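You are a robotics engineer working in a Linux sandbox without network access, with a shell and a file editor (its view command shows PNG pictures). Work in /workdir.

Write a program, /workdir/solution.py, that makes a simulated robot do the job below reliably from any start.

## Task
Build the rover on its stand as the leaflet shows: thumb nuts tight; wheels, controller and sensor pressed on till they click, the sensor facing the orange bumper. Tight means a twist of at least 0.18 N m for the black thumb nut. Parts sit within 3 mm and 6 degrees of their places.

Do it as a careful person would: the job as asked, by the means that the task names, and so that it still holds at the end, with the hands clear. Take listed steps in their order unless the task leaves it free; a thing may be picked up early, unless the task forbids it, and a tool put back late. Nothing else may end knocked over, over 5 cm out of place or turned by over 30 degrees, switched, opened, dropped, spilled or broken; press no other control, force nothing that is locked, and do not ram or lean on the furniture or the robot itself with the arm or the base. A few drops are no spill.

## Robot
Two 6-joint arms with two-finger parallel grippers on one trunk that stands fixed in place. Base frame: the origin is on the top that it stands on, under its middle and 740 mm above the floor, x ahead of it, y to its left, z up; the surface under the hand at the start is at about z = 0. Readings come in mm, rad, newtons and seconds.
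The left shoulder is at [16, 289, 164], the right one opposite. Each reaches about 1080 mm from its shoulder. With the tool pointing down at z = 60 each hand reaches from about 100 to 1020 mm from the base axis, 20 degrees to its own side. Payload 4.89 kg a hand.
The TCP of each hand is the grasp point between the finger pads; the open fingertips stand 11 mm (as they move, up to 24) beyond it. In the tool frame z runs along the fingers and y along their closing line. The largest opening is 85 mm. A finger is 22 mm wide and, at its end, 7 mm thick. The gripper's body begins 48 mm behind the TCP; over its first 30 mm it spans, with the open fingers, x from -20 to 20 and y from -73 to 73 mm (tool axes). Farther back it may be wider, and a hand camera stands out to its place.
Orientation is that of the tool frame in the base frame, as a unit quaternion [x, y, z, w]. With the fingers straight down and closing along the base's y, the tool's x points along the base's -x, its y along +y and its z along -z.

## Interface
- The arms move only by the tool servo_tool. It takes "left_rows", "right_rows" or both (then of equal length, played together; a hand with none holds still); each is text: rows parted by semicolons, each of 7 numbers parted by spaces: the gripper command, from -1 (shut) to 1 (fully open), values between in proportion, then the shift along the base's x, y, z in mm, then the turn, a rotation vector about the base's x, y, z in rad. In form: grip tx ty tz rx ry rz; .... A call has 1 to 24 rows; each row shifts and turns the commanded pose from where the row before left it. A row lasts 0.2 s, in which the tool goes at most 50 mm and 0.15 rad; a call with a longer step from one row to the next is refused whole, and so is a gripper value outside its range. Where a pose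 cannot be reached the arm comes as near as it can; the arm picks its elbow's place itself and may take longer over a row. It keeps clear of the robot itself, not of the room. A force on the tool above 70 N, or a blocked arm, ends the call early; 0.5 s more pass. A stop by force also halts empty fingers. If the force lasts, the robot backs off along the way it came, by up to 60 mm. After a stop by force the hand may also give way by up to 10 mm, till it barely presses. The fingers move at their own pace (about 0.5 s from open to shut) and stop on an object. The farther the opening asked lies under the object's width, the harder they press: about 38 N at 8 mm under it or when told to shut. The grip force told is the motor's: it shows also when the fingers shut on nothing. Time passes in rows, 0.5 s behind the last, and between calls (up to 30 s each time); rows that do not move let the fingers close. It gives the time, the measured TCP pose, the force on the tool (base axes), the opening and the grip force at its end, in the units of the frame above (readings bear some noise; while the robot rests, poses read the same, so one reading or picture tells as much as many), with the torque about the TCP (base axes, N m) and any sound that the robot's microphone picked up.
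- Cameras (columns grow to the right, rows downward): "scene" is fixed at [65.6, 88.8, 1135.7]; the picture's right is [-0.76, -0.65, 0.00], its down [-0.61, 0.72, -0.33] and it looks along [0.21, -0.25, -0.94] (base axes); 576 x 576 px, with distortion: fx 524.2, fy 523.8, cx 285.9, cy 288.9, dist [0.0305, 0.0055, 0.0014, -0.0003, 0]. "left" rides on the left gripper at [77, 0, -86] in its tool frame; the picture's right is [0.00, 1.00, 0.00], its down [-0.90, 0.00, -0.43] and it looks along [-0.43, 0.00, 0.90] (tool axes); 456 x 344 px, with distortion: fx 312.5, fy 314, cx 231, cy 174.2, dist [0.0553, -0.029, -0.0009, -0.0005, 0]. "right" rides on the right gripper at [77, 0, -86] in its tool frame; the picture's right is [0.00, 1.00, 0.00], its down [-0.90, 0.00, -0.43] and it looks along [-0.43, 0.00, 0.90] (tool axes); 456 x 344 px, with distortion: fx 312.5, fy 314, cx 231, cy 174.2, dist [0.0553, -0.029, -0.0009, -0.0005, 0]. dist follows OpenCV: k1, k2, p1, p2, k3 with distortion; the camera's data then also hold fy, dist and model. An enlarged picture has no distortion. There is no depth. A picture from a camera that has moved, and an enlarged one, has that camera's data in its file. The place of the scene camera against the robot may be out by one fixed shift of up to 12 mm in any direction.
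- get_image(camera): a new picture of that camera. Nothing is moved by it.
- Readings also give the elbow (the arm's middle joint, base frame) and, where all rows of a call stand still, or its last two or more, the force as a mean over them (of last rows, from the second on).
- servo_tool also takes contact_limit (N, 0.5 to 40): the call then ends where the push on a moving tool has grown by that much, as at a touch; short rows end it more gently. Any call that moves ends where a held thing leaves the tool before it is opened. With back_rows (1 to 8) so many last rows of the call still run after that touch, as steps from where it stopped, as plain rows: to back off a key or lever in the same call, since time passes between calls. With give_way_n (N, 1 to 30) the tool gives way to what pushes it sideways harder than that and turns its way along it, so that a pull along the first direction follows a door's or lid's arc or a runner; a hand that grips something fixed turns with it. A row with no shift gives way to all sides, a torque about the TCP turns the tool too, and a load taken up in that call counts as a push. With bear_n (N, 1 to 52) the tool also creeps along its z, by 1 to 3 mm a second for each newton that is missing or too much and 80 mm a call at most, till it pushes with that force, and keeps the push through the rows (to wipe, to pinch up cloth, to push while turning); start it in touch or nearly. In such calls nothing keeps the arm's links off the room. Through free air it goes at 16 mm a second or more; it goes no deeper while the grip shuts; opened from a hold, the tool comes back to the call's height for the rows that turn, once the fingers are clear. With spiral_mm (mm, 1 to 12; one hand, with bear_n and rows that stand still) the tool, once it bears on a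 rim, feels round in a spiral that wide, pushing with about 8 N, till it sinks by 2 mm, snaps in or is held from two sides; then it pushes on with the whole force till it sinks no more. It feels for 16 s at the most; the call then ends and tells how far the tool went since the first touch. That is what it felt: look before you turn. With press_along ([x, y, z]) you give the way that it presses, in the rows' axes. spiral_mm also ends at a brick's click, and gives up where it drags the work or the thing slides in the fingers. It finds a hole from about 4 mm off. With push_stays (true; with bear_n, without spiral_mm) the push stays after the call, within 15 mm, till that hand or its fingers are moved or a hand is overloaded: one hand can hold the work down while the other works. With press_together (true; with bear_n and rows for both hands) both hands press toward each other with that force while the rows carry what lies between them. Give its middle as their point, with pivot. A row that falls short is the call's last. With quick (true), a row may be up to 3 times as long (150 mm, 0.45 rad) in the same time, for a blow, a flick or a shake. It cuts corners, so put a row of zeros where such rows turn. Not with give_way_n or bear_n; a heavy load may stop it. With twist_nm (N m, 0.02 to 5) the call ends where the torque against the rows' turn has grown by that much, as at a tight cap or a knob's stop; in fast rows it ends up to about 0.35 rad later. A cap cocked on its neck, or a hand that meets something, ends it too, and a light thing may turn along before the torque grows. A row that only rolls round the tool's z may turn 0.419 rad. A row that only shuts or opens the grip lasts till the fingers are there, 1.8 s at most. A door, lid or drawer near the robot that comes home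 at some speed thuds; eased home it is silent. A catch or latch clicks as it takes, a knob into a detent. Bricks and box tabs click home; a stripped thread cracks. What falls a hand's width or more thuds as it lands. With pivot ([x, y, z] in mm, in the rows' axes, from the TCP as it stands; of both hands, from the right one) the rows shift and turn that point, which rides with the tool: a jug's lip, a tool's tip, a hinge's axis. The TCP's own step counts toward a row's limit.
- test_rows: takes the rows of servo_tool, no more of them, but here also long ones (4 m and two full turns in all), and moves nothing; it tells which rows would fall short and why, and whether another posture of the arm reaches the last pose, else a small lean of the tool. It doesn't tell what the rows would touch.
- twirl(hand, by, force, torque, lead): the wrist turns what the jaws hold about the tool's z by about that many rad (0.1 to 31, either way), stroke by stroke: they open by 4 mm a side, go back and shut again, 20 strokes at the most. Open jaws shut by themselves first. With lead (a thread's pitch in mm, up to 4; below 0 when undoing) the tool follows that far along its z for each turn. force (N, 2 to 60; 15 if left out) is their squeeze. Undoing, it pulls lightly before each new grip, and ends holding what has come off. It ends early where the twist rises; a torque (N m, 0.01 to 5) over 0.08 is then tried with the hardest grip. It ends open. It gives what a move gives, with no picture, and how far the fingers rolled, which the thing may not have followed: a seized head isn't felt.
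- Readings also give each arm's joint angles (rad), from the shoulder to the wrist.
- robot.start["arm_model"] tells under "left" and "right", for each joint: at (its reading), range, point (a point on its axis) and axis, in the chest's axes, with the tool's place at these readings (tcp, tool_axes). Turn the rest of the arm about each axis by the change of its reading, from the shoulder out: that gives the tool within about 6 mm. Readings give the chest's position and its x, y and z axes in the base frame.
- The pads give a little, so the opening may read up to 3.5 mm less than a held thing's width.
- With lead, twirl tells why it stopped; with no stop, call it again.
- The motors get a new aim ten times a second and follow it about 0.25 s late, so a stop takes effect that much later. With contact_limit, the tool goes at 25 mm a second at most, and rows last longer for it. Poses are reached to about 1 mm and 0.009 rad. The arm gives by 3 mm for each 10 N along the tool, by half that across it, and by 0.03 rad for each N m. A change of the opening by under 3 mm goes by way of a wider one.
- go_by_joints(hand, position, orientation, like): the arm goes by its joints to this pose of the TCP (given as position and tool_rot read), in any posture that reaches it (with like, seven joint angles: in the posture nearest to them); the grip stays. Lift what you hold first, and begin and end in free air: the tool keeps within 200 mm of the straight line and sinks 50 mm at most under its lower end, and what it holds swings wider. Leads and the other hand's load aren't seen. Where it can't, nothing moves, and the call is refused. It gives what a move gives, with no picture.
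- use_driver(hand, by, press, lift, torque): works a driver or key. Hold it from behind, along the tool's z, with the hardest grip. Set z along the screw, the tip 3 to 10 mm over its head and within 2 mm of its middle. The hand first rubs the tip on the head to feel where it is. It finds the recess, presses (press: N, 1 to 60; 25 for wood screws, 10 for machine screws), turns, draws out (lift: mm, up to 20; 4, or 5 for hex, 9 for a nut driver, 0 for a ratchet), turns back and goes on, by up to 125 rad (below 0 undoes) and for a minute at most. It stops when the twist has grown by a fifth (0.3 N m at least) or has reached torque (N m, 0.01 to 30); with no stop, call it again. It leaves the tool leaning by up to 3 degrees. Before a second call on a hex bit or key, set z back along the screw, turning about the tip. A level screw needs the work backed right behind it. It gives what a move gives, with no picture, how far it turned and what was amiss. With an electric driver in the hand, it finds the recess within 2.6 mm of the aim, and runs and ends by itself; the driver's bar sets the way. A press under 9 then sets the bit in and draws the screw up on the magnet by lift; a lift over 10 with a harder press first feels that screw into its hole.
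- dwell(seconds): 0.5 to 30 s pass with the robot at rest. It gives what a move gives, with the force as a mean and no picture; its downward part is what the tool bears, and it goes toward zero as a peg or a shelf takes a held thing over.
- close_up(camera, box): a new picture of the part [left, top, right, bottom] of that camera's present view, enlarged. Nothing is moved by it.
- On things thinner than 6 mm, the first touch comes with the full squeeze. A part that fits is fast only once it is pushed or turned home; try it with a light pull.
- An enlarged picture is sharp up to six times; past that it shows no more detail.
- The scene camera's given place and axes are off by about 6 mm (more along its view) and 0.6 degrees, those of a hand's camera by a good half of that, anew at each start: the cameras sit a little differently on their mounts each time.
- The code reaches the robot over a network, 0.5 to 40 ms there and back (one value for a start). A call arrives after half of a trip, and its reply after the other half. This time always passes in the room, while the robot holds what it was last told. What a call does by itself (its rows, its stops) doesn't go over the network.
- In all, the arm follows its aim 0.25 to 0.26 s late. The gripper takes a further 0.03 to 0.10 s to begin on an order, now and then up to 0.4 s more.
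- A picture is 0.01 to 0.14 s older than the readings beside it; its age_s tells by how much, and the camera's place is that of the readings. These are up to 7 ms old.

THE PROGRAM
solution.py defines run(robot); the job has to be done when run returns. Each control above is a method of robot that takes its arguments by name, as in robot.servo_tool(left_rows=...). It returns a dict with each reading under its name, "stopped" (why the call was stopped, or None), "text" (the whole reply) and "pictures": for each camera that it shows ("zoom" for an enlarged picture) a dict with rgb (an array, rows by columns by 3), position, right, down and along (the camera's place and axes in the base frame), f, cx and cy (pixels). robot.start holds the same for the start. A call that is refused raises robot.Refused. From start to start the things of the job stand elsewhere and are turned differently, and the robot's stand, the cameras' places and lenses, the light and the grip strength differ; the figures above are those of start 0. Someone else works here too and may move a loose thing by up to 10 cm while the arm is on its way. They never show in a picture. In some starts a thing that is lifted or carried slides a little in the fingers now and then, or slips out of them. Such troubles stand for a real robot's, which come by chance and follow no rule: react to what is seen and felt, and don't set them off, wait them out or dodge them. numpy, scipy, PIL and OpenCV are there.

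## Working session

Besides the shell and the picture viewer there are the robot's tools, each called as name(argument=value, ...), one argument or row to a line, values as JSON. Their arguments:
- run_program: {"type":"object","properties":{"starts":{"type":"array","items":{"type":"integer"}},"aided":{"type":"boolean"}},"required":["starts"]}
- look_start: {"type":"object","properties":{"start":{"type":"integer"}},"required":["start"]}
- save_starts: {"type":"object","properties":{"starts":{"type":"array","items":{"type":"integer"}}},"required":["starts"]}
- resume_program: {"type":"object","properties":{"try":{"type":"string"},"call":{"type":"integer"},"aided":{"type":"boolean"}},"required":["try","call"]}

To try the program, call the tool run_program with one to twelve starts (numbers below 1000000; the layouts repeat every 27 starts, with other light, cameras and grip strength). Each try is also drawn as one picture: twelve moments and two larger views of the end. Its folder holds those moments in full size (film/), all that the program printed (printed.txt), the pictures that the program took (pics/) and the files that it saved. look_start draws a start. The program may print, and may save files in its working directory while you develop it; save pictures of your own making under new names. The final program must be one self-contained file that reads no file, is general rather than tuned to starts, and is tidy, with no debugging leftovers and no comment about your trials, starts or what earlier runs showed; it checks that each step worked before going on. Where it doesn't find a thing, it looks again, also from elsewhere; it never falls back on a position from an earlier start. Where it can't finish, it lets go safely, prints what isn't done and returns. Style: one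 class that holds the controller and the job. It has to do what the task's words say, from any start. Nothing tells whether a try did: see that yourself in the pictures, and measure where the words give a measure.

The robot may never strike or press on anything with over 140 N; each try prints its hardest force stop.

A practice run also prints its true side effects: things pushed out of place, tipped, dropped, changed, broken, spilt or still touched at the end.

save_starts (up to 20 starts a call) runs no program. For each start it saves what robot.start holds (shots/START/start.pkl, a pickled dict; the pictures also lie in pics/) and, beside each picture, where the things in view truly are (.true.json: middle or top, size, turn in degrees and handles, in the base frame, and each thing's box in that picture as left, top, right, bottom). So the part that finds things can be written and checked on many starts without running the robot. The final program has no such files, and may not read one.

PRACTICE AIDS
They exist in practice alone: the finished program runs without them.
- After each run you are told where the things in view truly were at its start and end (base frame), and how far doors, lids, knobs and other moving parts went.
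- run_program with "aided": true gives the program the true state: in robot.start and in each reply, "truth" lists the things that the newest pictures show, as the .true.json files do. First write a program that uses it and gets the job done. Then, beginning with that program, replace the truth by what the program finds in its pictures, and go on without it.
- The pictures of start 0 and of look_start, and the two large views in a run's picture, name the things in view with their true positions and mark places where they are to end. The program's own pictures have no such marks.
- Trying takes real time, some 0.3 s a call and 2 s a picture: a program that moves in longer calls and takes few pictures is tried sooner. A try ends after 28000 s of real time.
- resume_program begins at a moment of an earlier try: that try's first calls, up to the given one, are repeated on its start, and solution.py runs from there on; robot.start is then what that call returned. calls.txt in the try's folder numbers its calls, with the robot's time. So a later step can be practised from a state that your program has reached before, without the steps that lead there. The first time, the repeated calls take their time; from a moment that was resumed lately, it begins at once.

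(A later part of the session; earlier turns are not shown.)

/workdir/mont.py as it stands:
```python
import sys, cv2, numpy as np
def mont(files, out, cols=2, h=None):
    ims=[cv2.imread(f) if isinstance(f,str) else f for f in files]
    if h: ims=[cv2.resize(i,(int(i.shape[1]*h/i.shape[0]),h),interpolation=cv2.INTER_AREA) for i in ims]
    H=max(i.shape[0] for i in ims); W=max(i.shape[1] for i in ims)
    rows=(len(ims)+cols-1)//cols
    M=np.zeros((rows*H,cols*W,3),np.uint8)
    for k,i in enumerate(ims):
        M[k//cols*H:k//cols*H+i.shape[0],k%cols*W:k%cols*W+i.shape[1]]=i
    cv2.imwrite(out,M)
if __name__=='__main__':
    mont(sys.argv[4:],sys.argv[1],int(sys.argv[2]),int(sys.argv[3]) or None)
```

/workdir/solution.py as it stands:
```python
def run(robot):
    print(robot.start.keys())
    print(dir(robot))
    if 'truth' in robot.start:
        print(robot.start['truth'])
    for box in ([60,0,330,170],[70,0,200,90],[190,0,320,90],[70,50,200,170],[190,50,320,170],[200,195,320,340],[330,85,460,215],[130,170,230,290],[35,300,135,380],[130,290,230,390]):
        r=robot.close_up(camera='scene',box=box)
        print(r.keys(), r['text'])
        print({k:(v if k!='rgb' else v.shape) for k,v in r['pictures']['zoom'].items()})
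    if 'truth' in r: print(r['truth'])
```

View /workdir/tmp/a.png

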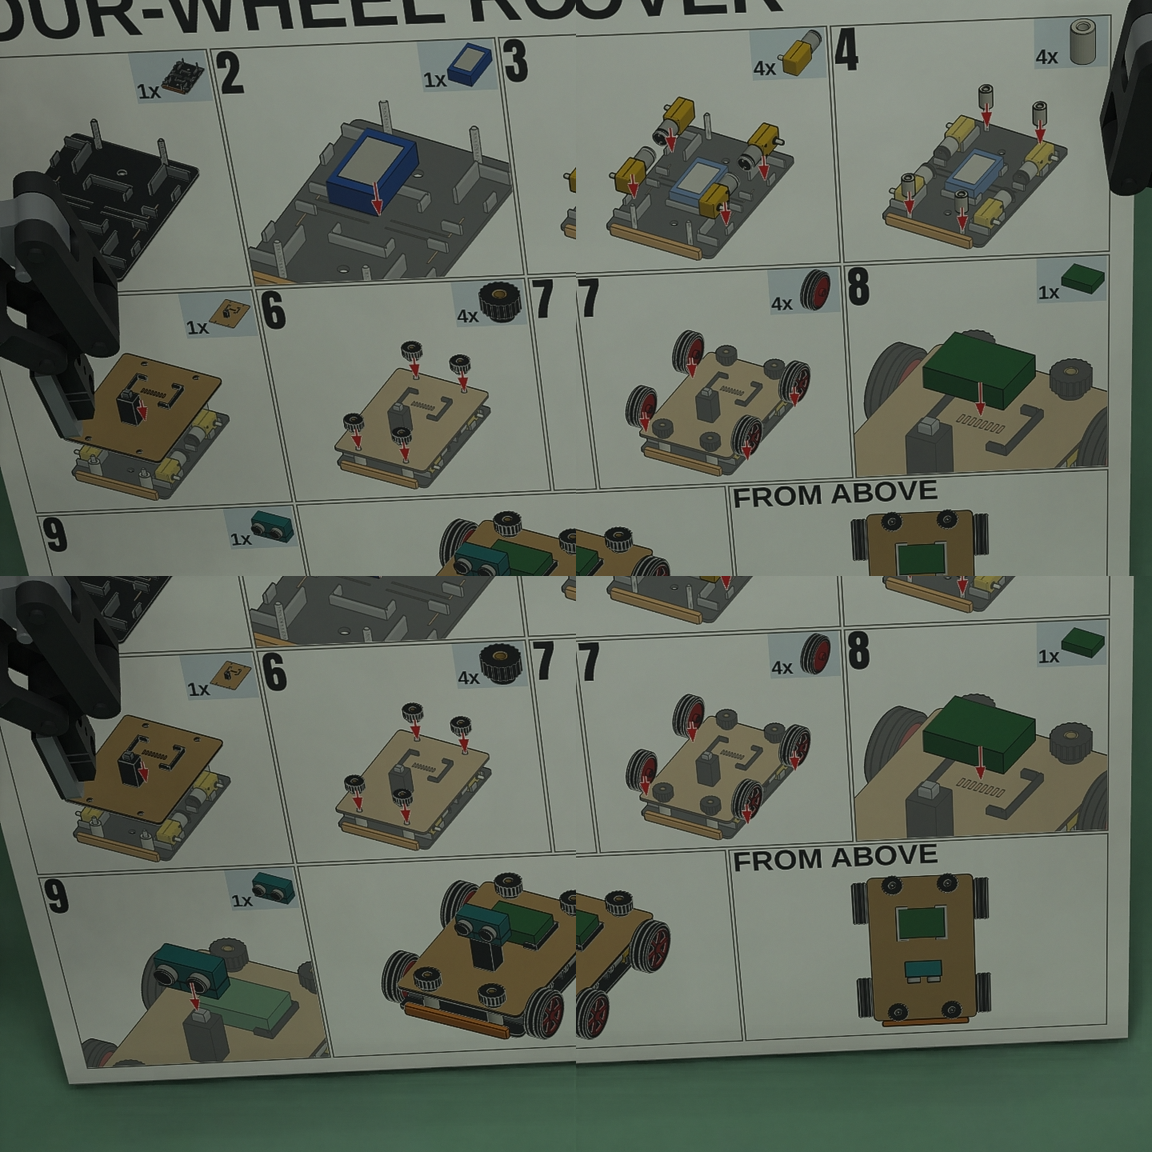

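View /workdir/tmp/b.png

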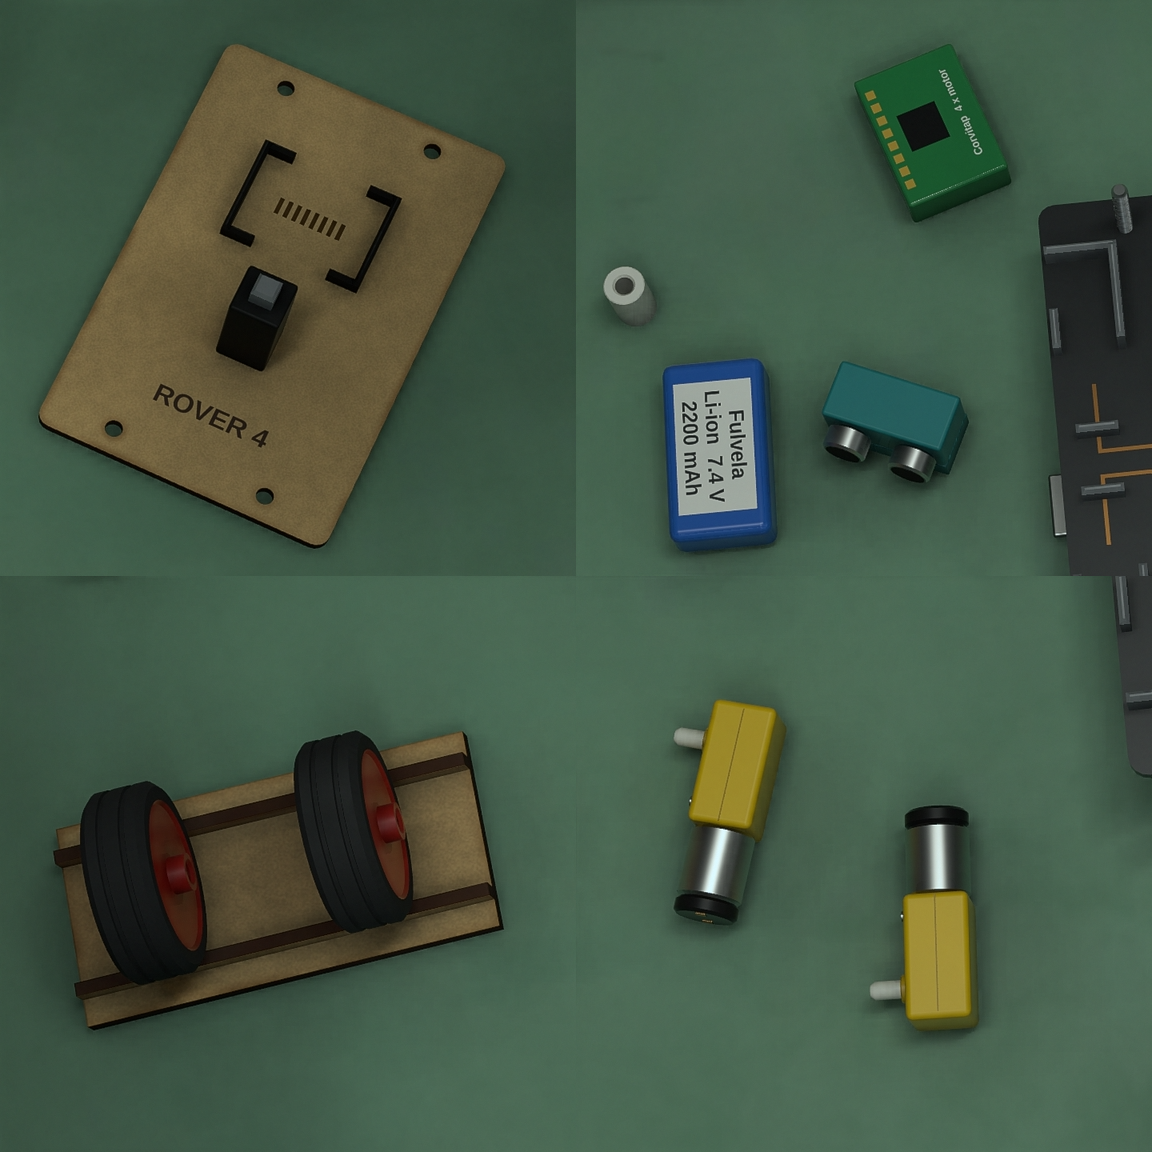

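```bash
cd /workdir && python3 - <<'E'
import pickle,cv2,numpy as np
from mont import mont
ims=[]
for s in range(14):
    d=pickle.load(open(f'shots/{s}/start.pkl','rb'))
    p=d['pictures']['scene']
    im=p['rgb'][:,:,::-1].copy()
    cv2.putText(im,str(s),(5,25),0,0.9,(0,255,255),2)
    ims.append(im)
    print(s,p['position'],p['right'],p['along'],p['f'],d['left_position'],d['right_position'],d['chest position'],d['chest axes'][0], d['pictures']['left']['f'], d['pictures']['left']['rgb'].shape)
mont(ims[2:8],'tmp/a.png',3); mont(ims[8:14],'tmp/b.png',3)
E
```

```text
0 [  65.6   88.8 1135.7] [-0.7623 -0.6472  0.    ] [ 0.2147 -0.2529 -0.9434] 524.2 [548.9, 116.4, 306.6] [586.5, -379.5, 359.7] [0.2, 0.0, 164.1] [1.0, 0.0004, 0.0] 312.5 (344, 456, 3)
1 [ -66.4  -42.8 1130.9] [-0.1015 -0.9948  0.    ] [ 0.2937 -0.03   -0.9554] 664.5 [516.6, 219.3, 275.4] [515.4, -221.9, 313.4] [-0.2, -0.1, 164.2] [1.0, 0.0, 0.0] 312.5 (344, 456, 3)
2 [-114.6  -50.1 1099.5] [-0.2031 -0.9791  0.    ] [ 0.4227 -0.0877 -0.902 ] 601.2 [387.7, -22.9, 348.0] [531.2, -572.3, 302.5] [-0.1, -0.0, 164.0] [1.0, 0.0004, 0.0] 312.5 (344, 456, 3)
3 [  52.4 -280.4 1130.7] [ 0.7483 -0.6634  0.    ] [ 0.2353  0.2654 -0.935 ] 662.6 [538.0, 158.7, 349.2] [500.3, -254.0, 366.4] [0.1, 0.0, 163.9] [1.0, 0.0, 0.0] 312.5 (344, 456, 3)
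4 [  -4.6  127.9 1187.7] [-0.3775 -0.926   0.    ] [ 0.2522 -0.1028 -0.9622] 581.6 [574.8, 234.9, 287.0] [558.1, -246.5, 280.5] [-0.0, -0.0, 163.9] [1.0, 0.0, 0.0] 312.5 (344, 456, 3)
5 [  26.3  -25.5 1184.8] [-0.078 -0.997  0.   ] [ 0.1823 -0.0143 -0.9831] 568.1 [554.4, 84.7, 310.1] [540.3, -459.2, 283.0] [0.2, -0.1, 164.0] [1.0, 0.0004, 0.0] 312.5 (344, 456, 3)
6 [ -18.7    9.1 1130.5] [-0.348  -0.9375  0.    ] [ 0.2239 -0.0831 -0.9711] 545.8 [473.3, 38.8, 358.4] [459.6, -321.6, 349.9] [-0.1, 0.0, 164.2] [1.0, 0.0004, 0.0] 312.5 (344, 456, 3)
7 [  65.6  152.8 1137.3] [-0.6602 -0.7511  0.    ] [ 0.2348 -0.2064 -0.9499] 478.7 [481.3, 288.4, 375.2] [653.4, -282.1, 272.1] [0.0, -0.1, 163.9] [1.0, 0.0, 0.0] 312.5 (344, 456, 3)
8 [-149.4  323.  1513.2] [-0.5193 -0.8546  0.    ] [ 0.2645 -0.1607 -0.9509] 769.6 [499.9, 528.7, 376.5] [561.1, -12.0, 304.9] [0.0, 0.1, 164.0] [1.0, 0.0, 0.0] 312.5 (344, 456, 3)
9 [-125.8   58.4 1098.4] [ 0.0079 -1.      0.    ] [ 0.4101  0.0032 -0.912 ] 581.1 [469.2, 365.3, 362.4] [542.9, -141.2, 359.7] [0.1, 0.1, 164.0] [1.0, 0.0, 0.0] 312.5 (344, 456, 3)
10 [  33.6 -226.9 1145.2] [ 0.853  -0.5219  0.    ] [ 0.1889  0.3088 -0.9322] 504.1 [610.4, 371.2, 332.0] [529.8, -184.6, 325.7] [0.1, -0.0, 164.2] [1.0, 0.0, 0.0] 312.5 (344, 456, 3)
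11 [-84.8   6.2 832. ] [ 0.0825 -0.9966  0.    ] [ 0.4964  0.0411 -0.8671] 279.9 [478.9, 362.0, 323.9] [558.8, -48.2, 291.3] [0.0, -0.1, 164.1] [1.0, 0.0004, 0.0] 312.5 (344, 456, 3)
12 [ -24.7  -18.4 1145.9] [ 0.1127 -0.9936  0.    ] [ 0.2621  0.0297 -0.9646] 617.9 [511.5, 230.4, 362.1] [459.4, -120.2, 378.9] [0.1, -0.0, 164.1] [1.0, 0.0, 0.0] 312.5 (344, 456, 3)
13 [  57.7   76.9 1233.3] [ 0.0216 -0.9998  0.    ] [ 0.1703  0.0037 -0.9854] 562.3 [478.2, 293.3, 378.9] [554.4, -85.7, 329.4] [0.1, 0.0, 163.7] [1.0, 0.0, 0.0] 312.5 (344, 456, 3)
```

View /workdir/tmp/a.png

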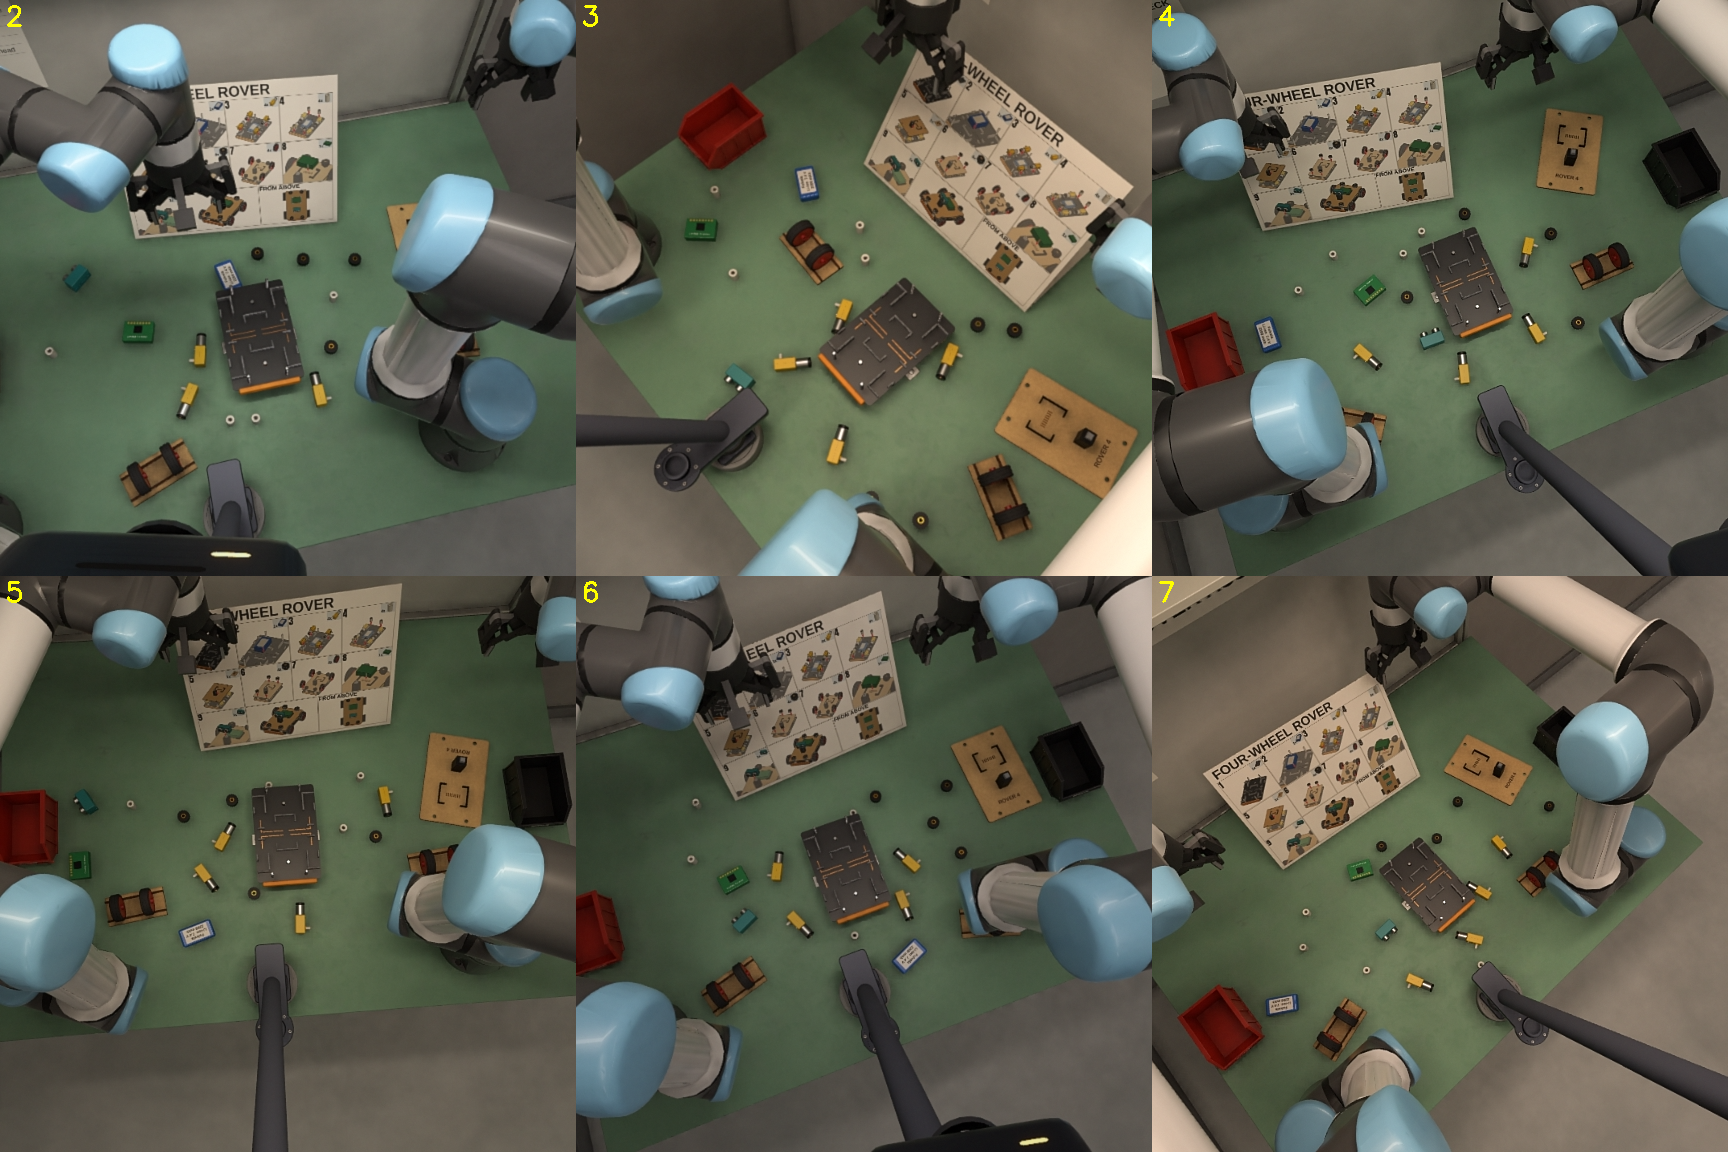

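View /workdir/tmp/b.png

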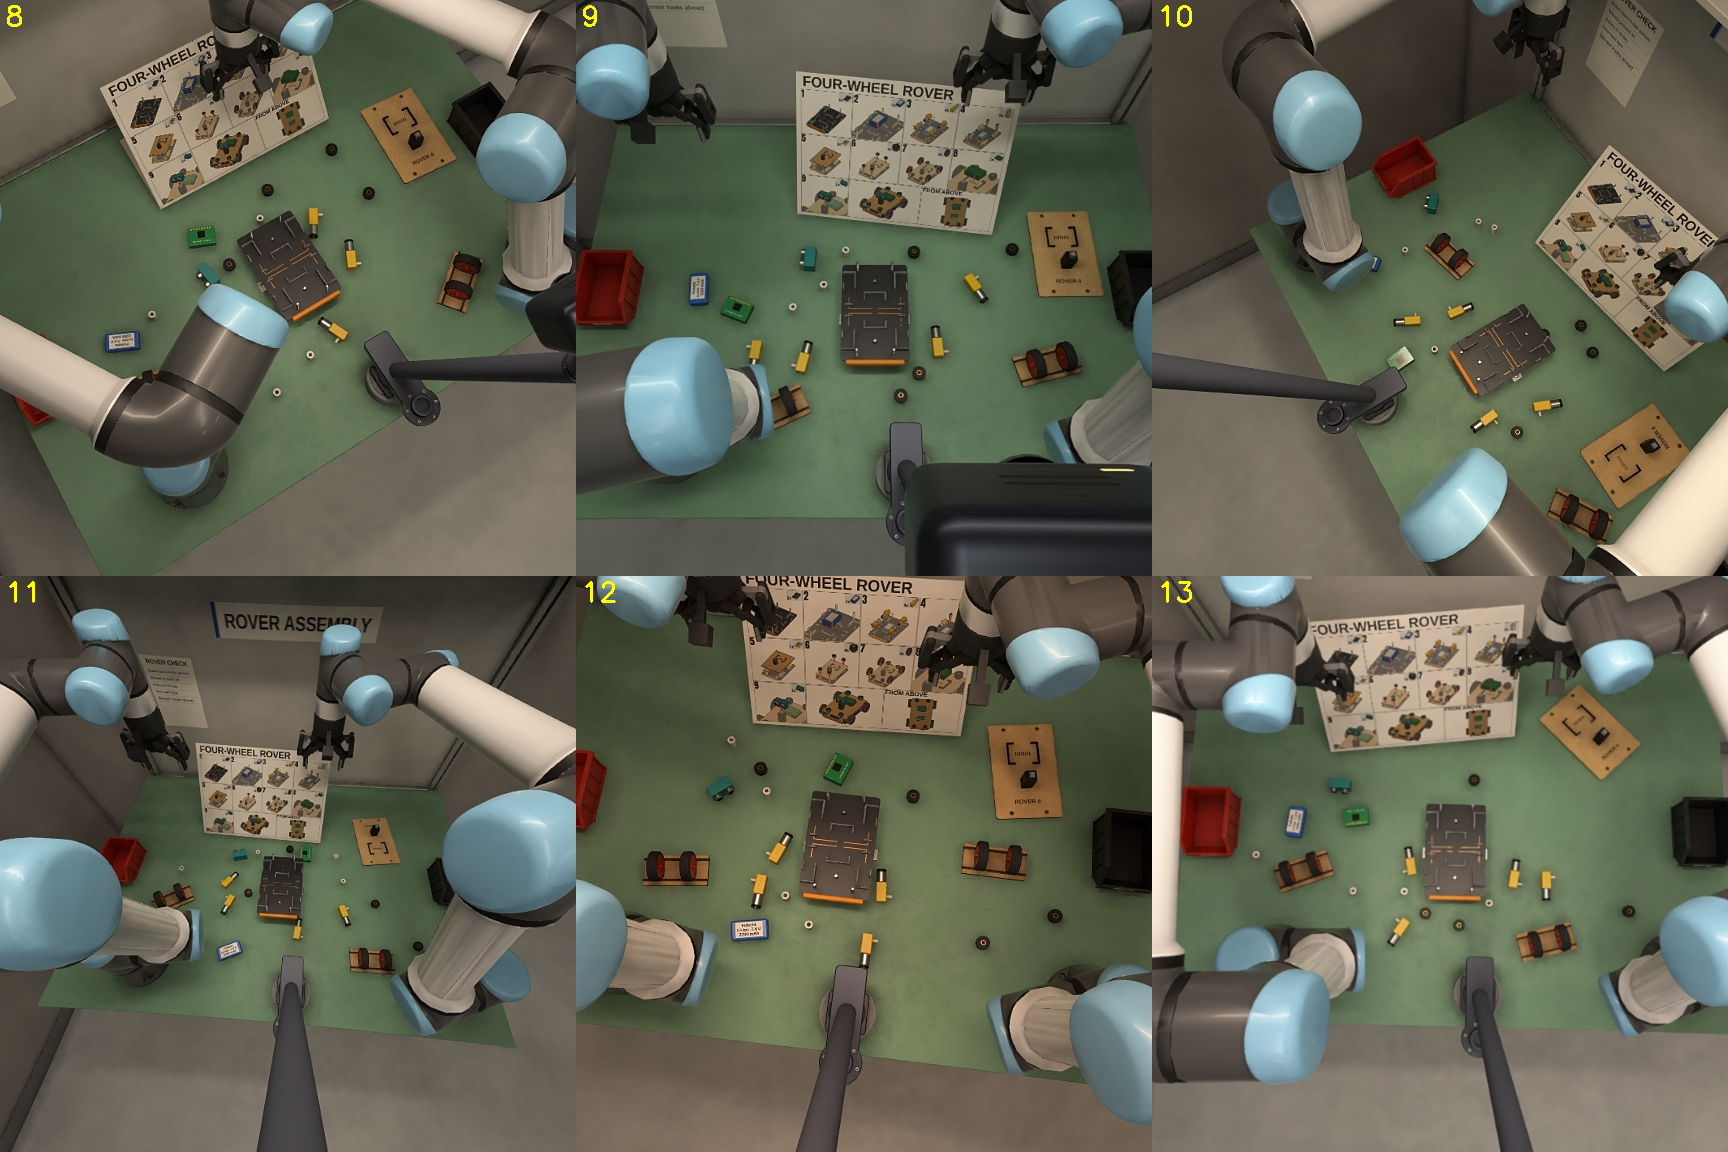

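```bash
cd /workdir && python3 - <<'E'
import json,collections,numpy as np
D=collections.defaultdict(list)
for s in range(14):
    t=json.load(open(f'shots/{s}/pics/000_scene.true.json'))['things']
    for x in t: D[x['name']].append((s,*[int(v) for v in x['centre']],int(x['yaw']),x['size'],x['tilt'],[k for k in x if k not in('name','centre','size','yaw','tilt','foot_top_z','box')]))
for k,v in D.items():
    a=np.array([x[1:4] for x in v])
    print(k,len(v),a.min(0),a.max(0),v[0][5:], 'min dist to L/R base',np.hypot(a[:,0]-60,a[:,1]-420).min().round(),np.hypot(a[:,0]-60,a[:,1]+420).min().round(),'origin',np.hypot(a[:,0],a[:,1]).min().round())
    print('   ',[x[:3]+x[4:5] for x in v][:30])
E
cat > solution.py <<'E'
import time, numpy as np, pickle
from scipy.spatial.transform import Rotation as Rot
def down(yaw, pitch=0.0):
    return Rot.from_euler('z',yaw)*Rot.from_quat([0,1,0,0])*Rot.from_euler('y',pitch)
def run(robot):
    st={'r':robot.start}
    def move(hand,p,R,grip=1):
        r=st['r']
        p0=np.array(r[hand+'_position']);R0=Rot.from_quat(r[hand+'_tool_rot'])
        d=np.array(p)-p0; w=(R*R0.inv()).as_rotvec()
        n=int(max(1,np.ceil(np.linalg.norm(d)/45),np.ceil(np.linalg.norm(w)/0.14)))
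        row='%g '%grip+' '.join('%.5f'%v for v in np.r_[d/n,w/n])
        t=time.time()
        r=robot.servo_tool(**{hand+'_rows':';'.join([row]*n)})
        st['r']=r
        print('move',hand,p,n,'wall',round(time.time()-t,2),list(r['pictures'].keys()),r['stopped'],r['time_s'],r[hand+'_position'],r[hand+'_tool_rot'],r[hand+'_joint angles'])
        return r
    def pic(hand,box=None):
        t=time.time()
        r=robot.get_image(camera=hand) if box is None else robot.close_up(camera=hand,box=box)
        print('pic wall',round(time.time()-t,2),r['text'],list(r.keys()),[(x['name'],x['centre']) for x in r.get('truth',[])])
        print({c:{k:(v if k!='rgb' else v.shape) for k,v in p.items()} for c,p in r['pictures'].items()})
        return r
    r=move('right',[450,-450,330],down(0))
    print(r['text'])
    move('left',[330,0,300],down(0))
    r=robot.dwell(seconds=0.5); print(r['text'])
    pic('left'); pic('left',[0,0,456,344]); pic('left',[100,50,300,150]); pic('scene')
    move('left',[300,0,200],down(0))
    pic('left'); pic('left',[0,0,456,344]);
    print(robot.test_rows(left_rows='1 -100 -300 -150 0 0 0')['text'])
    print(robot.test_rows(left_rows='1 -200 0 -180 0 0 0')['text'])
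    print(robot.test_rows(left_rows='1 -200 300 -180 0 0 0')['text'])
    print(robot.test_rows(left_rows='1 -100 400 -180 0 0 0'))
E
```

```text
yellow gear motor 54 [ 113 -278   11] [365 287  11] ([63.0, 22.0, 30.0], 90, []) min dist to L/R base 206.0 233.0 origin 116.0
    [(0, 240, 36, 24), (0, 128, 111, -149), (0, 218, -186, -9), (0, 328, -260, -166), (1, 173, 81, -3), (1, 211, 140, 164), (1, 262, -163, 9), (1, 245, -278, -147), (2, 302, 17, -11), (2, 212, 55, 149), (2, 181, -191, -1), (3, 159, 37, -36), (3, 271, 44, -151), (3, 128, -126, 31), (3, 357, -147, -156), (4, 142, 26, -17), (4, 230, 194, -153), (4, 161, -148, 5), (4, 311, -203, 144), (5, 312, 82, -32), (5, 220, 125, -147), (5, 126, -72, -4), (5, 360, -272, -175), (6, 309, 87, -24), (6, 170, 82, -156), (6, 227, -182, 27), (6, 135, -143, -179), (7, 139, -38, 34), (7, 139, 115, -154), (7, 213, -143, 17)]
blue battery pack 14 [  36 -109   10] [442 412  10] ([37.0, 68.0, 19.0], 0, []) min dist to L/R base 137.0 312.0 origin 115.0
    [(0, 439, 60, -171), (1, 330, 139, 89), (2, 442, -66, -79), (3, 403, 290, -30), (4, 355, 362, 89), (5, 111, 147, 17), (6, 36, -109, 24), (7, 309, 368, -32), (8, 343, 412, -25), (9, 361, 407, -86), (10, 143, 311, -139), (11, 96, 181, -155), (12, 127, 197, -169), (13, 361, 403, -97)]
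wooden deck 14 [ 345 -480   26] [ 591 -254   26] ([130.0, 200.0, 52.0], 0, []) min dist to L/R base 828.0 286.0 origin 548.0
    [(0, 397, -385, -77), (1, 508, -318, -123), (2, 436, -480, -95), (3, 422, -356, 15), (4, 499, -393, -122), (5, 400, -424, 76), (6, 345, -439, -87), (7, 436, -386, -71), (8, 431, -338, -94), (9, 449, -346, -89), (10, 423, -379, 90), (11, 521, -268, 98), (12, 507, -292, -81), (13, 591, -254, -46)]
white spacer 55 [  78 -259   12] [501 481  12] ([15.0, 15.0, 23.0], 0, []) min dist to L/R base 197.0 209.0 origin 81.0
    [(0, 402, 179, -129), (0, 224, 206, 14), (0, 479, 172, -176), (0, 344, 394, 92), (1, 394, 168, -91), (1, 179, -248, -116), (1, 97, 227, -120), (1, 312, 305, -150), (2, 151, -65, 120), (2, 355, -259, 34), (2, 157, -20, 108), (2, 354, 284, -160), (3, 260, 391, 70), (3, 182, 232, 94), (3, 378, 95, -137), (3, 415, 151, 60), (4, 464, 181, 170), (4, 441, -11, 158), (4, 417, 273, 168), (4, 409, 44, 145), (5, 392, 272, -81), (5, 418, -219, -172), (5, 307, -172, -77), (5, 412, -22, 146), (6, 501, 204, 4), (6, 361, -107, 11), (6, 382, 247, -59), (6, 112, -20, -80), (7, 78, -20, 88), (7, 439, 203, -19)]
rover wheel 50 [  38 -472   29] [333 411  34] ([56.0, 55.0, 22.0], 90, []) min dist to L/R base 146.0 128.0 origin 140.0
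    [(0, 119, 230, 3), (0, 165, -316, 14), (0, 179, -374, -166), (1, 210, 227, 8), (1, 202, 286, -172), (1, 299, -387, -29), (1, 270, -440, 151), (2, 111, 86, 20), (2, 90, 143, -160), (2, 215, -472, 176), (3, 315, 145, -4), (3, 319, 205, 176), (3, 277, -325, -22), (3, 254, -381, 158), (4, 102, 236, -33), (4, 227, -303, 1), (4, 229, -363, -179), (5, 181, 238, 8), (5, 172, 298, -172), (5, 217, -333, 6), (5, 223, -393, -174), (6, 112, 211, 16), (6, 96, 269, -164), (6, 38, -293, -180), (7, 193, 274, 16), (7, 176, 331, -164), (7, 140, -256, -1), (7, 140, -316, 179), (8, 232, 402, 167), (8, 76, -211, 37)]
black thumb nut 37 [ 108 -446    9] [484 227   9] ([26.0, 26.0, 18.0], 0, []) min dist to L/R base 326.0 185.0 origin 142.0
    [(0, 170, -64, 168), (0, 243, -446, 146), (0, 430, -194, -100), (1, 324, -213, -93), (1, 162, -19, 10), (2, 426, -322, 35), (2, 481, -132, -82), (2, 449, -220, 29), (2, 255, -229, -75), (3, 108, -222, 24), (3, 483, -179, -103), (4, 446, -112, -99), (4, 319, 71, -109), (4, 135, -231, 111), (5, 387, 59, 175), (5, 359, 163, -163), (6, 351, -322, 175), (6, 382, -167, -124), (6, 283, -262, -125), (7, 417, -258, -64), (7, 253, -424, -100), (8, 475, -6, -86), (8, 356, -184, 166), (8, 372, 149, -159), (8, 484, -173, 39), (9, 185, -34, -90), (9, 142, 2, -97), (9, 452, -237, 24), (9, 445, -32, 123), (10, 231, -215, 35)]
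```

run_program(
  starts=[1],
  aided=true,
)

```text
start 1: the program ran to its end; ended at 6 s after 14 calls; force stops 0; side effects: none; picture: runs/004_start1/film.png
truly, at the start (base frame, mm): yellow gear motor middle [173.0, 81.0, 11.0], turned -3.0 degrees; yellow gear motor middle [211.0, 140.0, 11.0], turned 164.0 degrees; yellow gear motor middle [262.0, -163.0, 11.0], turned 9.0 degrees; yellow gear motor middle [245.0, -278.0, 11.0], turned -147.0 degrees; blue battery pack middle [330.0, 139.0, 10.0], turned 89.0 degrees; wooden deck middle [508.0, -318.0, 26.0], turned -123.0 degrees; white spacer middle [394.0, 168.0, 12.0], turned -91.0 degrees; white spacer middle [179.0, -248.0, 12.0], turned -116.0 degrees; white spacer middle [97.0, 227.0, 12.0], turned -120.0 degrees; white spacer middle [312.0, 305.0, 12.0], turned -150.0 degrees; rover wheel middle [210.0, 227.0, 34.0], turned 8.0 degrees; rover wheel middle [202.0, 286.0, 34.0], turned -172.0 degrees; rover wheel middle [299.0, -387.0, 34.0], turned -29.0 degrees; rover wheel middle [270.0, -440.0, 34.0], turned 151.0 degrees; black thumb nut middle [324.0, -213.0, 9.0], turned -93.0 degrees; black thumb nut middle [162.0, -19.0, 9.0], turned 10.0 degrees
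truly, at the end (base frame, mm): yellow gear motor middle [173.0, 81.0, 11.0], turned -3.0 degrees; yellow gear motor middle [211.0, 140.0, 11.0], turned 164.0 degrees; yellow gear motor middle [262.0, -163.0, 11.0], turned 9.0 degrees; yellow gear motor middle [245.0, -278.0, 11.0], turned -147.0 degrees; blue battery pack middle [330.0, 139.0, 10.0], turned 89.0 degrees; wooden deck middle [508.0, -318.0, 26.0], turned -123.0 degrees; white spacer middle [394.0, 168.0, 12.0], turned -91.0 degrees; white spacer middle [179.0, -248.0, 12.0], turned -116.0 degrees; white spacer middle [97.0, 227.0, 12.0], turned -120.0 degrees; white spacer middle [312.0, 305.0, 12.0], turned -150.0 degrees; rover wheel middle [210.0, 227.0, 34.0], turned 8.0 degrees; rover wheel middle [202.0, 286.0, 34.0], turned -172.0 degrees; rover wheel middle [299.0, -387.0, 34.0], turned -29.0 degrees; rover wheel middle [270.0, -440.0, 34.0], turned 151.0 degrees; black thumb nut middle [324.0, -213.0, 9.0], turned -93.0 degrees; black thumb nut middle [162.0, -19.0, 9.0], turned 10.0 degrees
uld fall short': "row 1 (row 1: the arm would meet the robot's body; short by 143.0 mm and 0.0 rad; no clear posture reaches the last pose from here; it does with the tool turned by [0.0, 0.524, 0.0] rad about the base axes)", 'truth': [{'name': 'yellow gear motor', 'centre': [173.0, 81.0, 11.0], 'size': [63.0, 22.0, 30.0], 'yaw': -3.0, 'tilt': 90, 'foot_top_z': [0.0, 22.0]}, {'name': 'yellow gear motor', 'centre': [211.0, 140.0, 11.0], 'size': [63.0, 22.0, 30.0], 'yaw': 164.0, 'tilt': 90, 'foot_top_z': [0.0, 22.0]}, {'name': 'yellow gear motor', 'centre': [262.0, -163.0, 11.0], 'size': [63.0, 22.0, 30.0], 'yaw': 9.0, 'tilt': 90, 'foot_top_z': [0.0, 22.0]}, {'name': 'yellow gear motor', 'centre': [245.0,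 -278.0, 11.0], 'size': [63.0, 22.0, 30.0], 'yaw': -147.0, 'tilt': 90, 'foot_top_z': [0.0, 22.0]}, {'name': 'blue battery pack', 'centre': [330.0, 139.0, 10.0], 'size': [37.0, 68.0, 19.0], 'yaw': 89.0, 'tilt': 0, 'foot_top_z': [0.0, 19.0]}, {'name': 'wooden deck', 'centre': [508.0, -318.0, 26.0], 'size': [130.0, 200.0, 52.0], 'yaw': -123.0, 'tilt': 0, 'foot_top_z': [0.0, 52.0]}, {'name': 'white spacer', 'centre': [394.0, 168.0, 12.0], 'size': [15.0, 15.0, 23.0], 'yaw': -91.0, 'tilt': 0, 'foot_top_z': [0.0, 23.0]}, {'name': 'white spacer', 'centre': [179.0, -248.0, 12.0], 'size': [15.0, 15.0, 23.0], 'yaw': -116.0, 'tilt': 0, 'foot_top_z': [0.0, 23.0]}, {'name': 'white spacer', 'centre': [97.0, 227.0, 12.0], 'size': [15.0, 15.0, 23.0], 'yaw': -120.0, 'tilt': 0, 'foot_top_z': [0.0, 23.0]}, {'name': 'white spacer', 'centre': [312.0, 305.0, 12.0], 'size': [15.0, 15.0, 23.0], 'yaw': -150.0, 'tilt': 0, 'foot_top_z': [0.0, 23.0]}, {'name': 'rover wheel', 'centre': [210.0, 227.0, 34.0], 'size': [56.0, 55.0, 22.0], 'yaw': 8.0, 'tilt': 90, 'foot_top_z': [6.0, 61.0]}, {'name': 'rover wheel', 'centre': [202.0, 286.0, 34.0], 'size': [56.0, 55.0, 22.0], 'yaw': -172.0, 'tilt': 90, 'foot_top_z': [6.0, 61.0]}, {'name': 'rover wheel', 'centre': [299.0, -387.0, 34.0], 'size': [56.0, 55.0, 22.0], 'yaw': -29.0, 'tilt': 90, 'foot_top_z': [6.0, 61.0]}, {'name': 'rover wheel', 'centre': [270.0, -440.0, 34.0], 'size': [56.0, 55.0, 22.0], 'yaw': 151.0, 'tilt': 90, 'foot_top_z': [6.0, 61.0]}, {'name': 'black thumb nut', 'centre': [324.0, -213.0, 9.0], 'size': [26.0, 26.0, 18.0], 'yaw': -93.0, 'tilt': 0, 'foot_top_z': [0.0, 18.0]}, {'name': 'black thumb nut', 'centre': [162.0, -19.0, 9.0], 'size': [26.0, 26.0, 18.0], 'yaw': 10.0, 'tilt': 0, 'foot_top_z': [0.0, 18.0]}], 'pictures': {}}
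```

```bash
cd /workdir && cut -c1-700 runs/004_start1/printed.txt; ls runs/004_start1/pics
```

```text
move right [450, -450, 330] 6 wall 0.99 [] None 1.8 [451.9, -448.0, 328.8] [0.0, 1.0, 0.003, 0.001] [-0.422, -0.293, 0.0, 1.864, 1.571, 1.566, -0.424]
time_s: 1.8
left_position: [516.6, 219.3, 275.5]
left_tool_rot: [0.0, 1.0, 0.0, 0.0]
left_force: [-0.7, 0.3, -0.6]
left_torque: [0.01, 0.02, 0.01]
left_opening: 85.1
left_gripper_force: 0.0
left_joint angles: [0.141, -0.012, 0.0, 1.766, 1.754, 1.571, 0.141]
left_elbow: [53.3, 413.8, 589.6]
right_position: [451.9, -448.0, 328.8]
right_tool_rot: [0.0, 1.0, 0.003, 0.001]
right_force: [-0.5, -1.0, 0.3]
right_torque: [0.0, 0.02, -0.02]
right_opening: 85.0
right_gripper_force: 0.2
right_joint angles: [-0.422, -0.293, 0.0, 1.864, 1.571, 1.566, -0.424]
right_elbow: [-49.9, -362.4, 570.7]
right joints allow a turn about the tool's z of: [3.491, -2.618]
chest position: [-0.2, -0.1, 164.2]
chest axes: [[1.0, -0.0001, 0.0], [0.0001, 1.0, 0.0], [0.0, 0.0, 1.0]]
move left [330, 0, 300] 7 wall 1.05 [] None 3.8 [328.8, -0.6, 298.2] [0.0, 1.0, 0.001, 0.001] [0.731, -0.019, 0.0, 1.714, 1.695, 1.573, 0.731]
time_s: 4.9
left_position: [329.3, -0.2, 298.3]
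left_tool_rot: [0.0, 1.0, 0.0, 0.0]
left_force: [1.2, 0.0, -0.6]
left_mean force: [-0.15, -0.11, -0.05]
left_torque: [-0.02, -0.02, 0.04]
left_opening: 85.1
left_gripper_force: 0.1
left_joint angles: [0.73, -0.019, 0.0, 1.714, 1.695, 1.571, 0.73]
left_elbow: [48.0, 420.9, 588.6]
right_position: [452.0, -447.9, 328.7]
right_tool_rot: [0.0, 1.0, 0.0, 0.0]
right_force: [0.1, 0.4, 0.0]
right_mean force: [0.48, 0.1, 0.0]
right_torque: [-0.02, 0.01, 0.01]
right_opening: 85.0
right_gripper_force: 0.1
right_joint angles: [-0.419, -0.293, 0.0, 1.864, 1.571, 1.571, -0.419]
right_elbow: [-48.3, -364.0, 568.0]
chest position: [-0.2, -0.1, 164.2]
chest axes: [[1.0, 0.0, 0.0], [0.0, 1.0, 0.0], [0.0, 0.0, 1.0]]
pic wall 0.54 taken ['stopped', 'text', 'taken', 'truth', 'pictures'] [('yellow gear motor', [173.0, 81.0, 11.0]), ('yellow gear motor', [211.0, 140.0, 11.0]), ('yellow gear motor', [262.0, -163.0, 11.0]), ('yellow gear motor', [245.0, -278.0, 11.0]), ('blue battery pack', [330.0, 139.0, 10.0]), ('wooden deck', [508.0, -318.0, 26.0]), ('white spacer', [394.0, 168.0, 12.0]), ('white spacer', [179.0, -248.0, 12.0]), ('white spacer', [97.0, 227.0, 12.0]), ('white spacer', [312.0, 305.0, 12.0]), ('rover wheel', [210.0, 227.0, 34.0]), ('rover wheel', [202.0, 286.0, 34.0]), ('rover wheel', [299.0, -387.0, 34.0]), ('rover wheel', [270.0, -440.0, 34.0]), ('black thumb nut', [324.0, -213.0, 9.0]), ('
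{'left': {'position': array([252. ,  -0.4, 384.2]), 'right': array([ 3.e-04,  1.e+00, -3.e-04]), 'down': array([ 9.034e-01, -1.000e-04,  4.289e-01]), 'along': array([ 4.289e-01, -3.000e-04, -9.034e-01]), 'f': 312.5, 'cx': 231.0, 'cy': 174.2, 'fy': 314.0, 'dist': array([ 0.0553, -0.029 , -0.0009, -0.0005,  0.    ]), 'model': 'radial', 'age_s': 0.045, 'rgb': (344, 456, 3)}}
pic wall 0.37 1.02 times; it has an f, cx and cy of its own ['stopped', 'text', '1.02 times; it has an f, cx and cy of its own', 'truth', 'pictures'] [('yellow gear motor', [173.0, 81.0, 11.0]), ('yellow gear motor', [211.0, 140.0, 11.0]), ('yellow gear motor', [262.0, -163.0, 11.0]), ('yellow gear motor', [245.0, -278.0, 11.0]), ('blue battery pack', [330.0, 139.0, 10.0]), ('wooden deck', [508.0, -318.0, 26.0]), ('white spacer', [394.0, 168.0, 12.0]), ('white spacer', [179.0, -248.0, 12.0]), ('white spacer', [97.0, 227.0, 12.0]), ('white spacer', [312.0, 305.0, 12.0]), ('rover wheel', [210.0, 227.0, 34.0]), ('rover wheel', [202.0, 286.0, 34.0]), ('rover wheel', [299.0, -387.0, 34.0]), ('rov
{'zoom': {'position': array([252. ,  -0.4, 384.2]), 'right': array([ 3.e-04,  1.e+00, -3.e-04]), 'down': array([ 9.033e-01, -1.000e-04,  4.289e-01]), 'along': array([ 4.289e-01, -3.000e-04, -9.033e-01]), 'f': 319.0, 'cx': 230.6, 'cy': 175.2, 'age_s': 0.032, 'rgb': (347, 456, 3)}}
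pic wall 0.54 2.30 times; it has an f, cx and cy of its own ['stopped', 'text', '2.30 times; it has an f, cx and cy of its own', 'truth', 'pictures'] [('yellow gear motor', [173.0, 81.0, 11.0]), ('yellow gear motor', [211.0, 140.0, 11.0]), ('yellow gear motor', [262.0, -163.0, 11.0]), ('yellow gear motor', [245.0, -278.0, 11.0]), ('blue battery pack', [330.0, 139.0, 10.0]), ('wooden deck', [508.0, -318.0, 26.0]), ('white spacer', [394.0, 168.0, 12.0]), ('white spacer', [179.0, -248.0, 12.0]), ('white spacer', [97.0, 227.0, 12.0]), ('white spacer', [312.0, 305.0, 12.0]), ('rover wheel', [210.0, 227.0, 34.0]), ('rover wheel', [202.0, 286.0, 34.0]), ('rover wheel', [299.0, -387.0, 34.0]), ('rov
{'zoom': {'position': array([252. ,  -0.4, 384.2]), 'right': array([ 3.e-04,  1.e+00, -3.e-04]), 'down': array([ 9.033e-01, -1.000e-04,  4.289e-01]), 'along': array([ 4.289e-01, -3.000e-04, -9.033e-01]), 'f': 717.6, 'cx': 297.9, 'cy': 341.3, 'age_s': 0.018, 'rgb': (347, 456, 3)}}
pic wall 0.83 taken ['stopped', 'text', 'taken', 'truth', 'pictures'] [('yellow gear motor', [173.0, 81.0, 11.0]), ('yellow gear motor', [211.0, 140.0, 11.0]), ('yellow gear motor', [262.0, -163.0, 11.0]), ('yellow gear motor', [245.0, -278.0, 11.0]), ('blue battery pack', [330.0, 139.0, 10.0]), ('wooden deck', [508.0, -318.0, 26.0]), ('white spacer', [394.0, 168.0, 12.0]), ('white spacer', [179.0, -248.0, 12.0]), ('white spacer', [97.0, 227.0, 12.0]), ('white spacer', [312.0, 305.0, 12.0]), ('rover wheel', [210.0, 227.0, 34.0]), ('rover wheel', [202.0, 286.0, 34.0]), ('rover wheel', [299.0, -387.0, 34.0]), ('rover wheel', [270.0, -440.0, 34.0]), ('black thumb nut', [324.0, -213.0, 9.0]), ('
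{'scene': {'position': array([ -66.4,  -42.8, 1130.9]), 'right': array([-0.1015, -0.9948,  0.    ]), 'down': array([-0.9505,  0.097 , -0.2952]), 'along': array([ 0.2937, -0.03  , -0.9554]), 'f': 664.5, 'cx': 285.9, 'cy': 288.9, 'fy': 663.9, 'dist': array([ 0.0305,  0.0055,  0.0014, -0.0003,  0.    ]), 'model': 'radial', 'age_s': 0.038, 'rgb': (576, 576, 3)}}
move left [300, 0, 200] 3 wall 0.58 [] None 6.1 [300.8, 0.6, 199.4] [0.0, 1.0, 0.001, 0.0] [0.77, 0.003, 0.0, 1.953, 1.957, 1.571, 0.77]
pic wall 0.39 taken ['stopped', 'text', 'taken', 'truth', 'pictures'] [('yellow gear motor', [173.0, 81.0, 11.0]), ('yellow gear motor', [211.0, 140.0, 11.0]), ('yellow gear motor', [262.0, -163.0, 11.0]), ('yellow gear motor', [245.0, -278.0, 11.0]), ('blue battery pack', [330.0, 139.0, 10.0]), ('wooden deck', [508.0, -318.0, 26.0]), ('white spacer', [394.0, 168.0, 12.0]), ('white spacer', [179.0, -248.0, 12.0]), ('white spacer', [97.0, 227.0, 12.0]), ('white spacer', [312.0, 305.0, 12.0]), ('rover wheel', [210.0, 227.0, 34.0]), ('rover wheel', [202.0, 286.0, 34.0]), ('rover wheel', [299.0, -387.0, 34.0]), ('rover wheel', [270.0, -440.0, 34.0]), ('black thumb nut', [324.0, -213.0, 9.0]), ('
{'left': {'position': array([2.233e+02, 1.000e-01, 2.853e+02]), 'right': array([-2.0e-04,  1.0e+00,  1.1e-03]), 'down': array([ 9.034e-01, -4.000e-04,  4.288e-01]), 'along': array([ 0.4288,  0.0012, -0.9034]), 'f': 312.5, 'cx': 231.0, 'cy': 174.2, 'fy': 314.0, 'dist': array([ 0.0553, -0.029 , -0.0009, -0.0005,  0.    ]), 'model': 'radial', 'age_s': 0.015, 'rgb': (344, 456, 3)}}
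pic wall 0.35 1.02 times; it has an f, cx and cy of its own ['stopped', 'text', '1.02 times; it has an f, cx and cy of its own', 'truth', 'pictures'] [('yellow gear motor', [173.0, 81.0, 11.0]), ('yellow gear motor', [211.0, 140.0, 11.0]), ('yellow gear motor', [262.0, -163.0, 11.0]), ('yellow gear motor', [245.0, -278.0, 11.0]), ('blue battery pack', [330.0, 139.0, 10.0]), ('wooden deck', [508.0, -318.0, 26.0]), ('white spacer', [394.0, 168.0, 12.0]), ('white spacer', [179.0, -248.0, 12.0]), ('white spacer', [97.0, 227.0, 12.0]), ('white spacer', [312.0, 305.0, 12.0]), ('rover wheel', [210.0, 227.0, 34.0]), ('rover wheel', [202.0, 286.0, 34.0]), ('rover wheel', [299.0, -387.0, 34.0]), ('rov
{'zoom': {'position': array([2.233e+02, 1.000e-01, 2.854e+02]), 'right': array([-2.e-04,  1.e+00,  9.e-04]), 'down': array([ 9.033e-01, -3.000e-04,  4.289e-01]), 'along': array([ 4.289e-01,  9.000e-04, -9.033e-01]), 'f': 319.0, 'cx': 230.6, 'cy': 175.2, 'age_s': 0.045, 'rgb': (347, 456, 3)}}
left hand would fall short: row 1 (row 1: the arm would meet the other arm; short by 123.0 mm and 0.0 rad; no clear posture reaches the last pose from here)
left hand would fall short: row 1 (row 1: the arm would meet the robot's body; short by 10.0 mm and 0.0 rad; no clear posture reaches the last pose from here; it does with the tool turned by [-0.192, 0.192, 0.0] rad about the base axes)
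left hand would fall short: row 1 (row 1: the arm would meet the robot's body; short by 105.0 mm and 0.0 rad; no clear posture reaches the last pose from here)
{'stopped': None, 'text': "left hand would fall short: row 1 (row 1: the arm would meet the robot's body; short by 143.0 mm and 0.0 rad; no clear posture reaches the last pose from here; it does with the tool turned by [0.0, 0.524, 0.0] rad about the base axes)", 'left hand would fall short': "row 1 (row 1: the arm would meet the robot's body; short by 143.0 mm and 0.0 rad; no clear posture reaches the last pose from here; it does with the tool turned by [0.0, 0.524, 0.0] rad about the base axes)", 'truth': [{'name': 'yellow gear motor', 'centre': [173.0, 81.0, 11.0], 'size': [63.0, 22.0, 30.0], 'yaw': -3.0, 'tilt': 90, 'foot_top_z': [0.0, 22.0]}, {'name': 'yellow gear motor', 'centre': [211
000_left.json
000_left.png
000_right.json
000_right.png
000_scene.json
000_scene.png
004_left.json
004_left.png
005_zoom.json
005_zoom.png
006_zoom.json
006_zoom.png
007_scene.json
007_scene.png
009_left.json
009_left.png
010_zoom.json
010_zoom.png
```

```bash
cd /workdir && python3 mont.py tmp/a.png 3 0 runs/004_start1/pics/00[4569]_*.png runs/004_start1/pics/010_zoom.png runs/004_start1/pics/007_scene.png
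```

```text
(no output)
```

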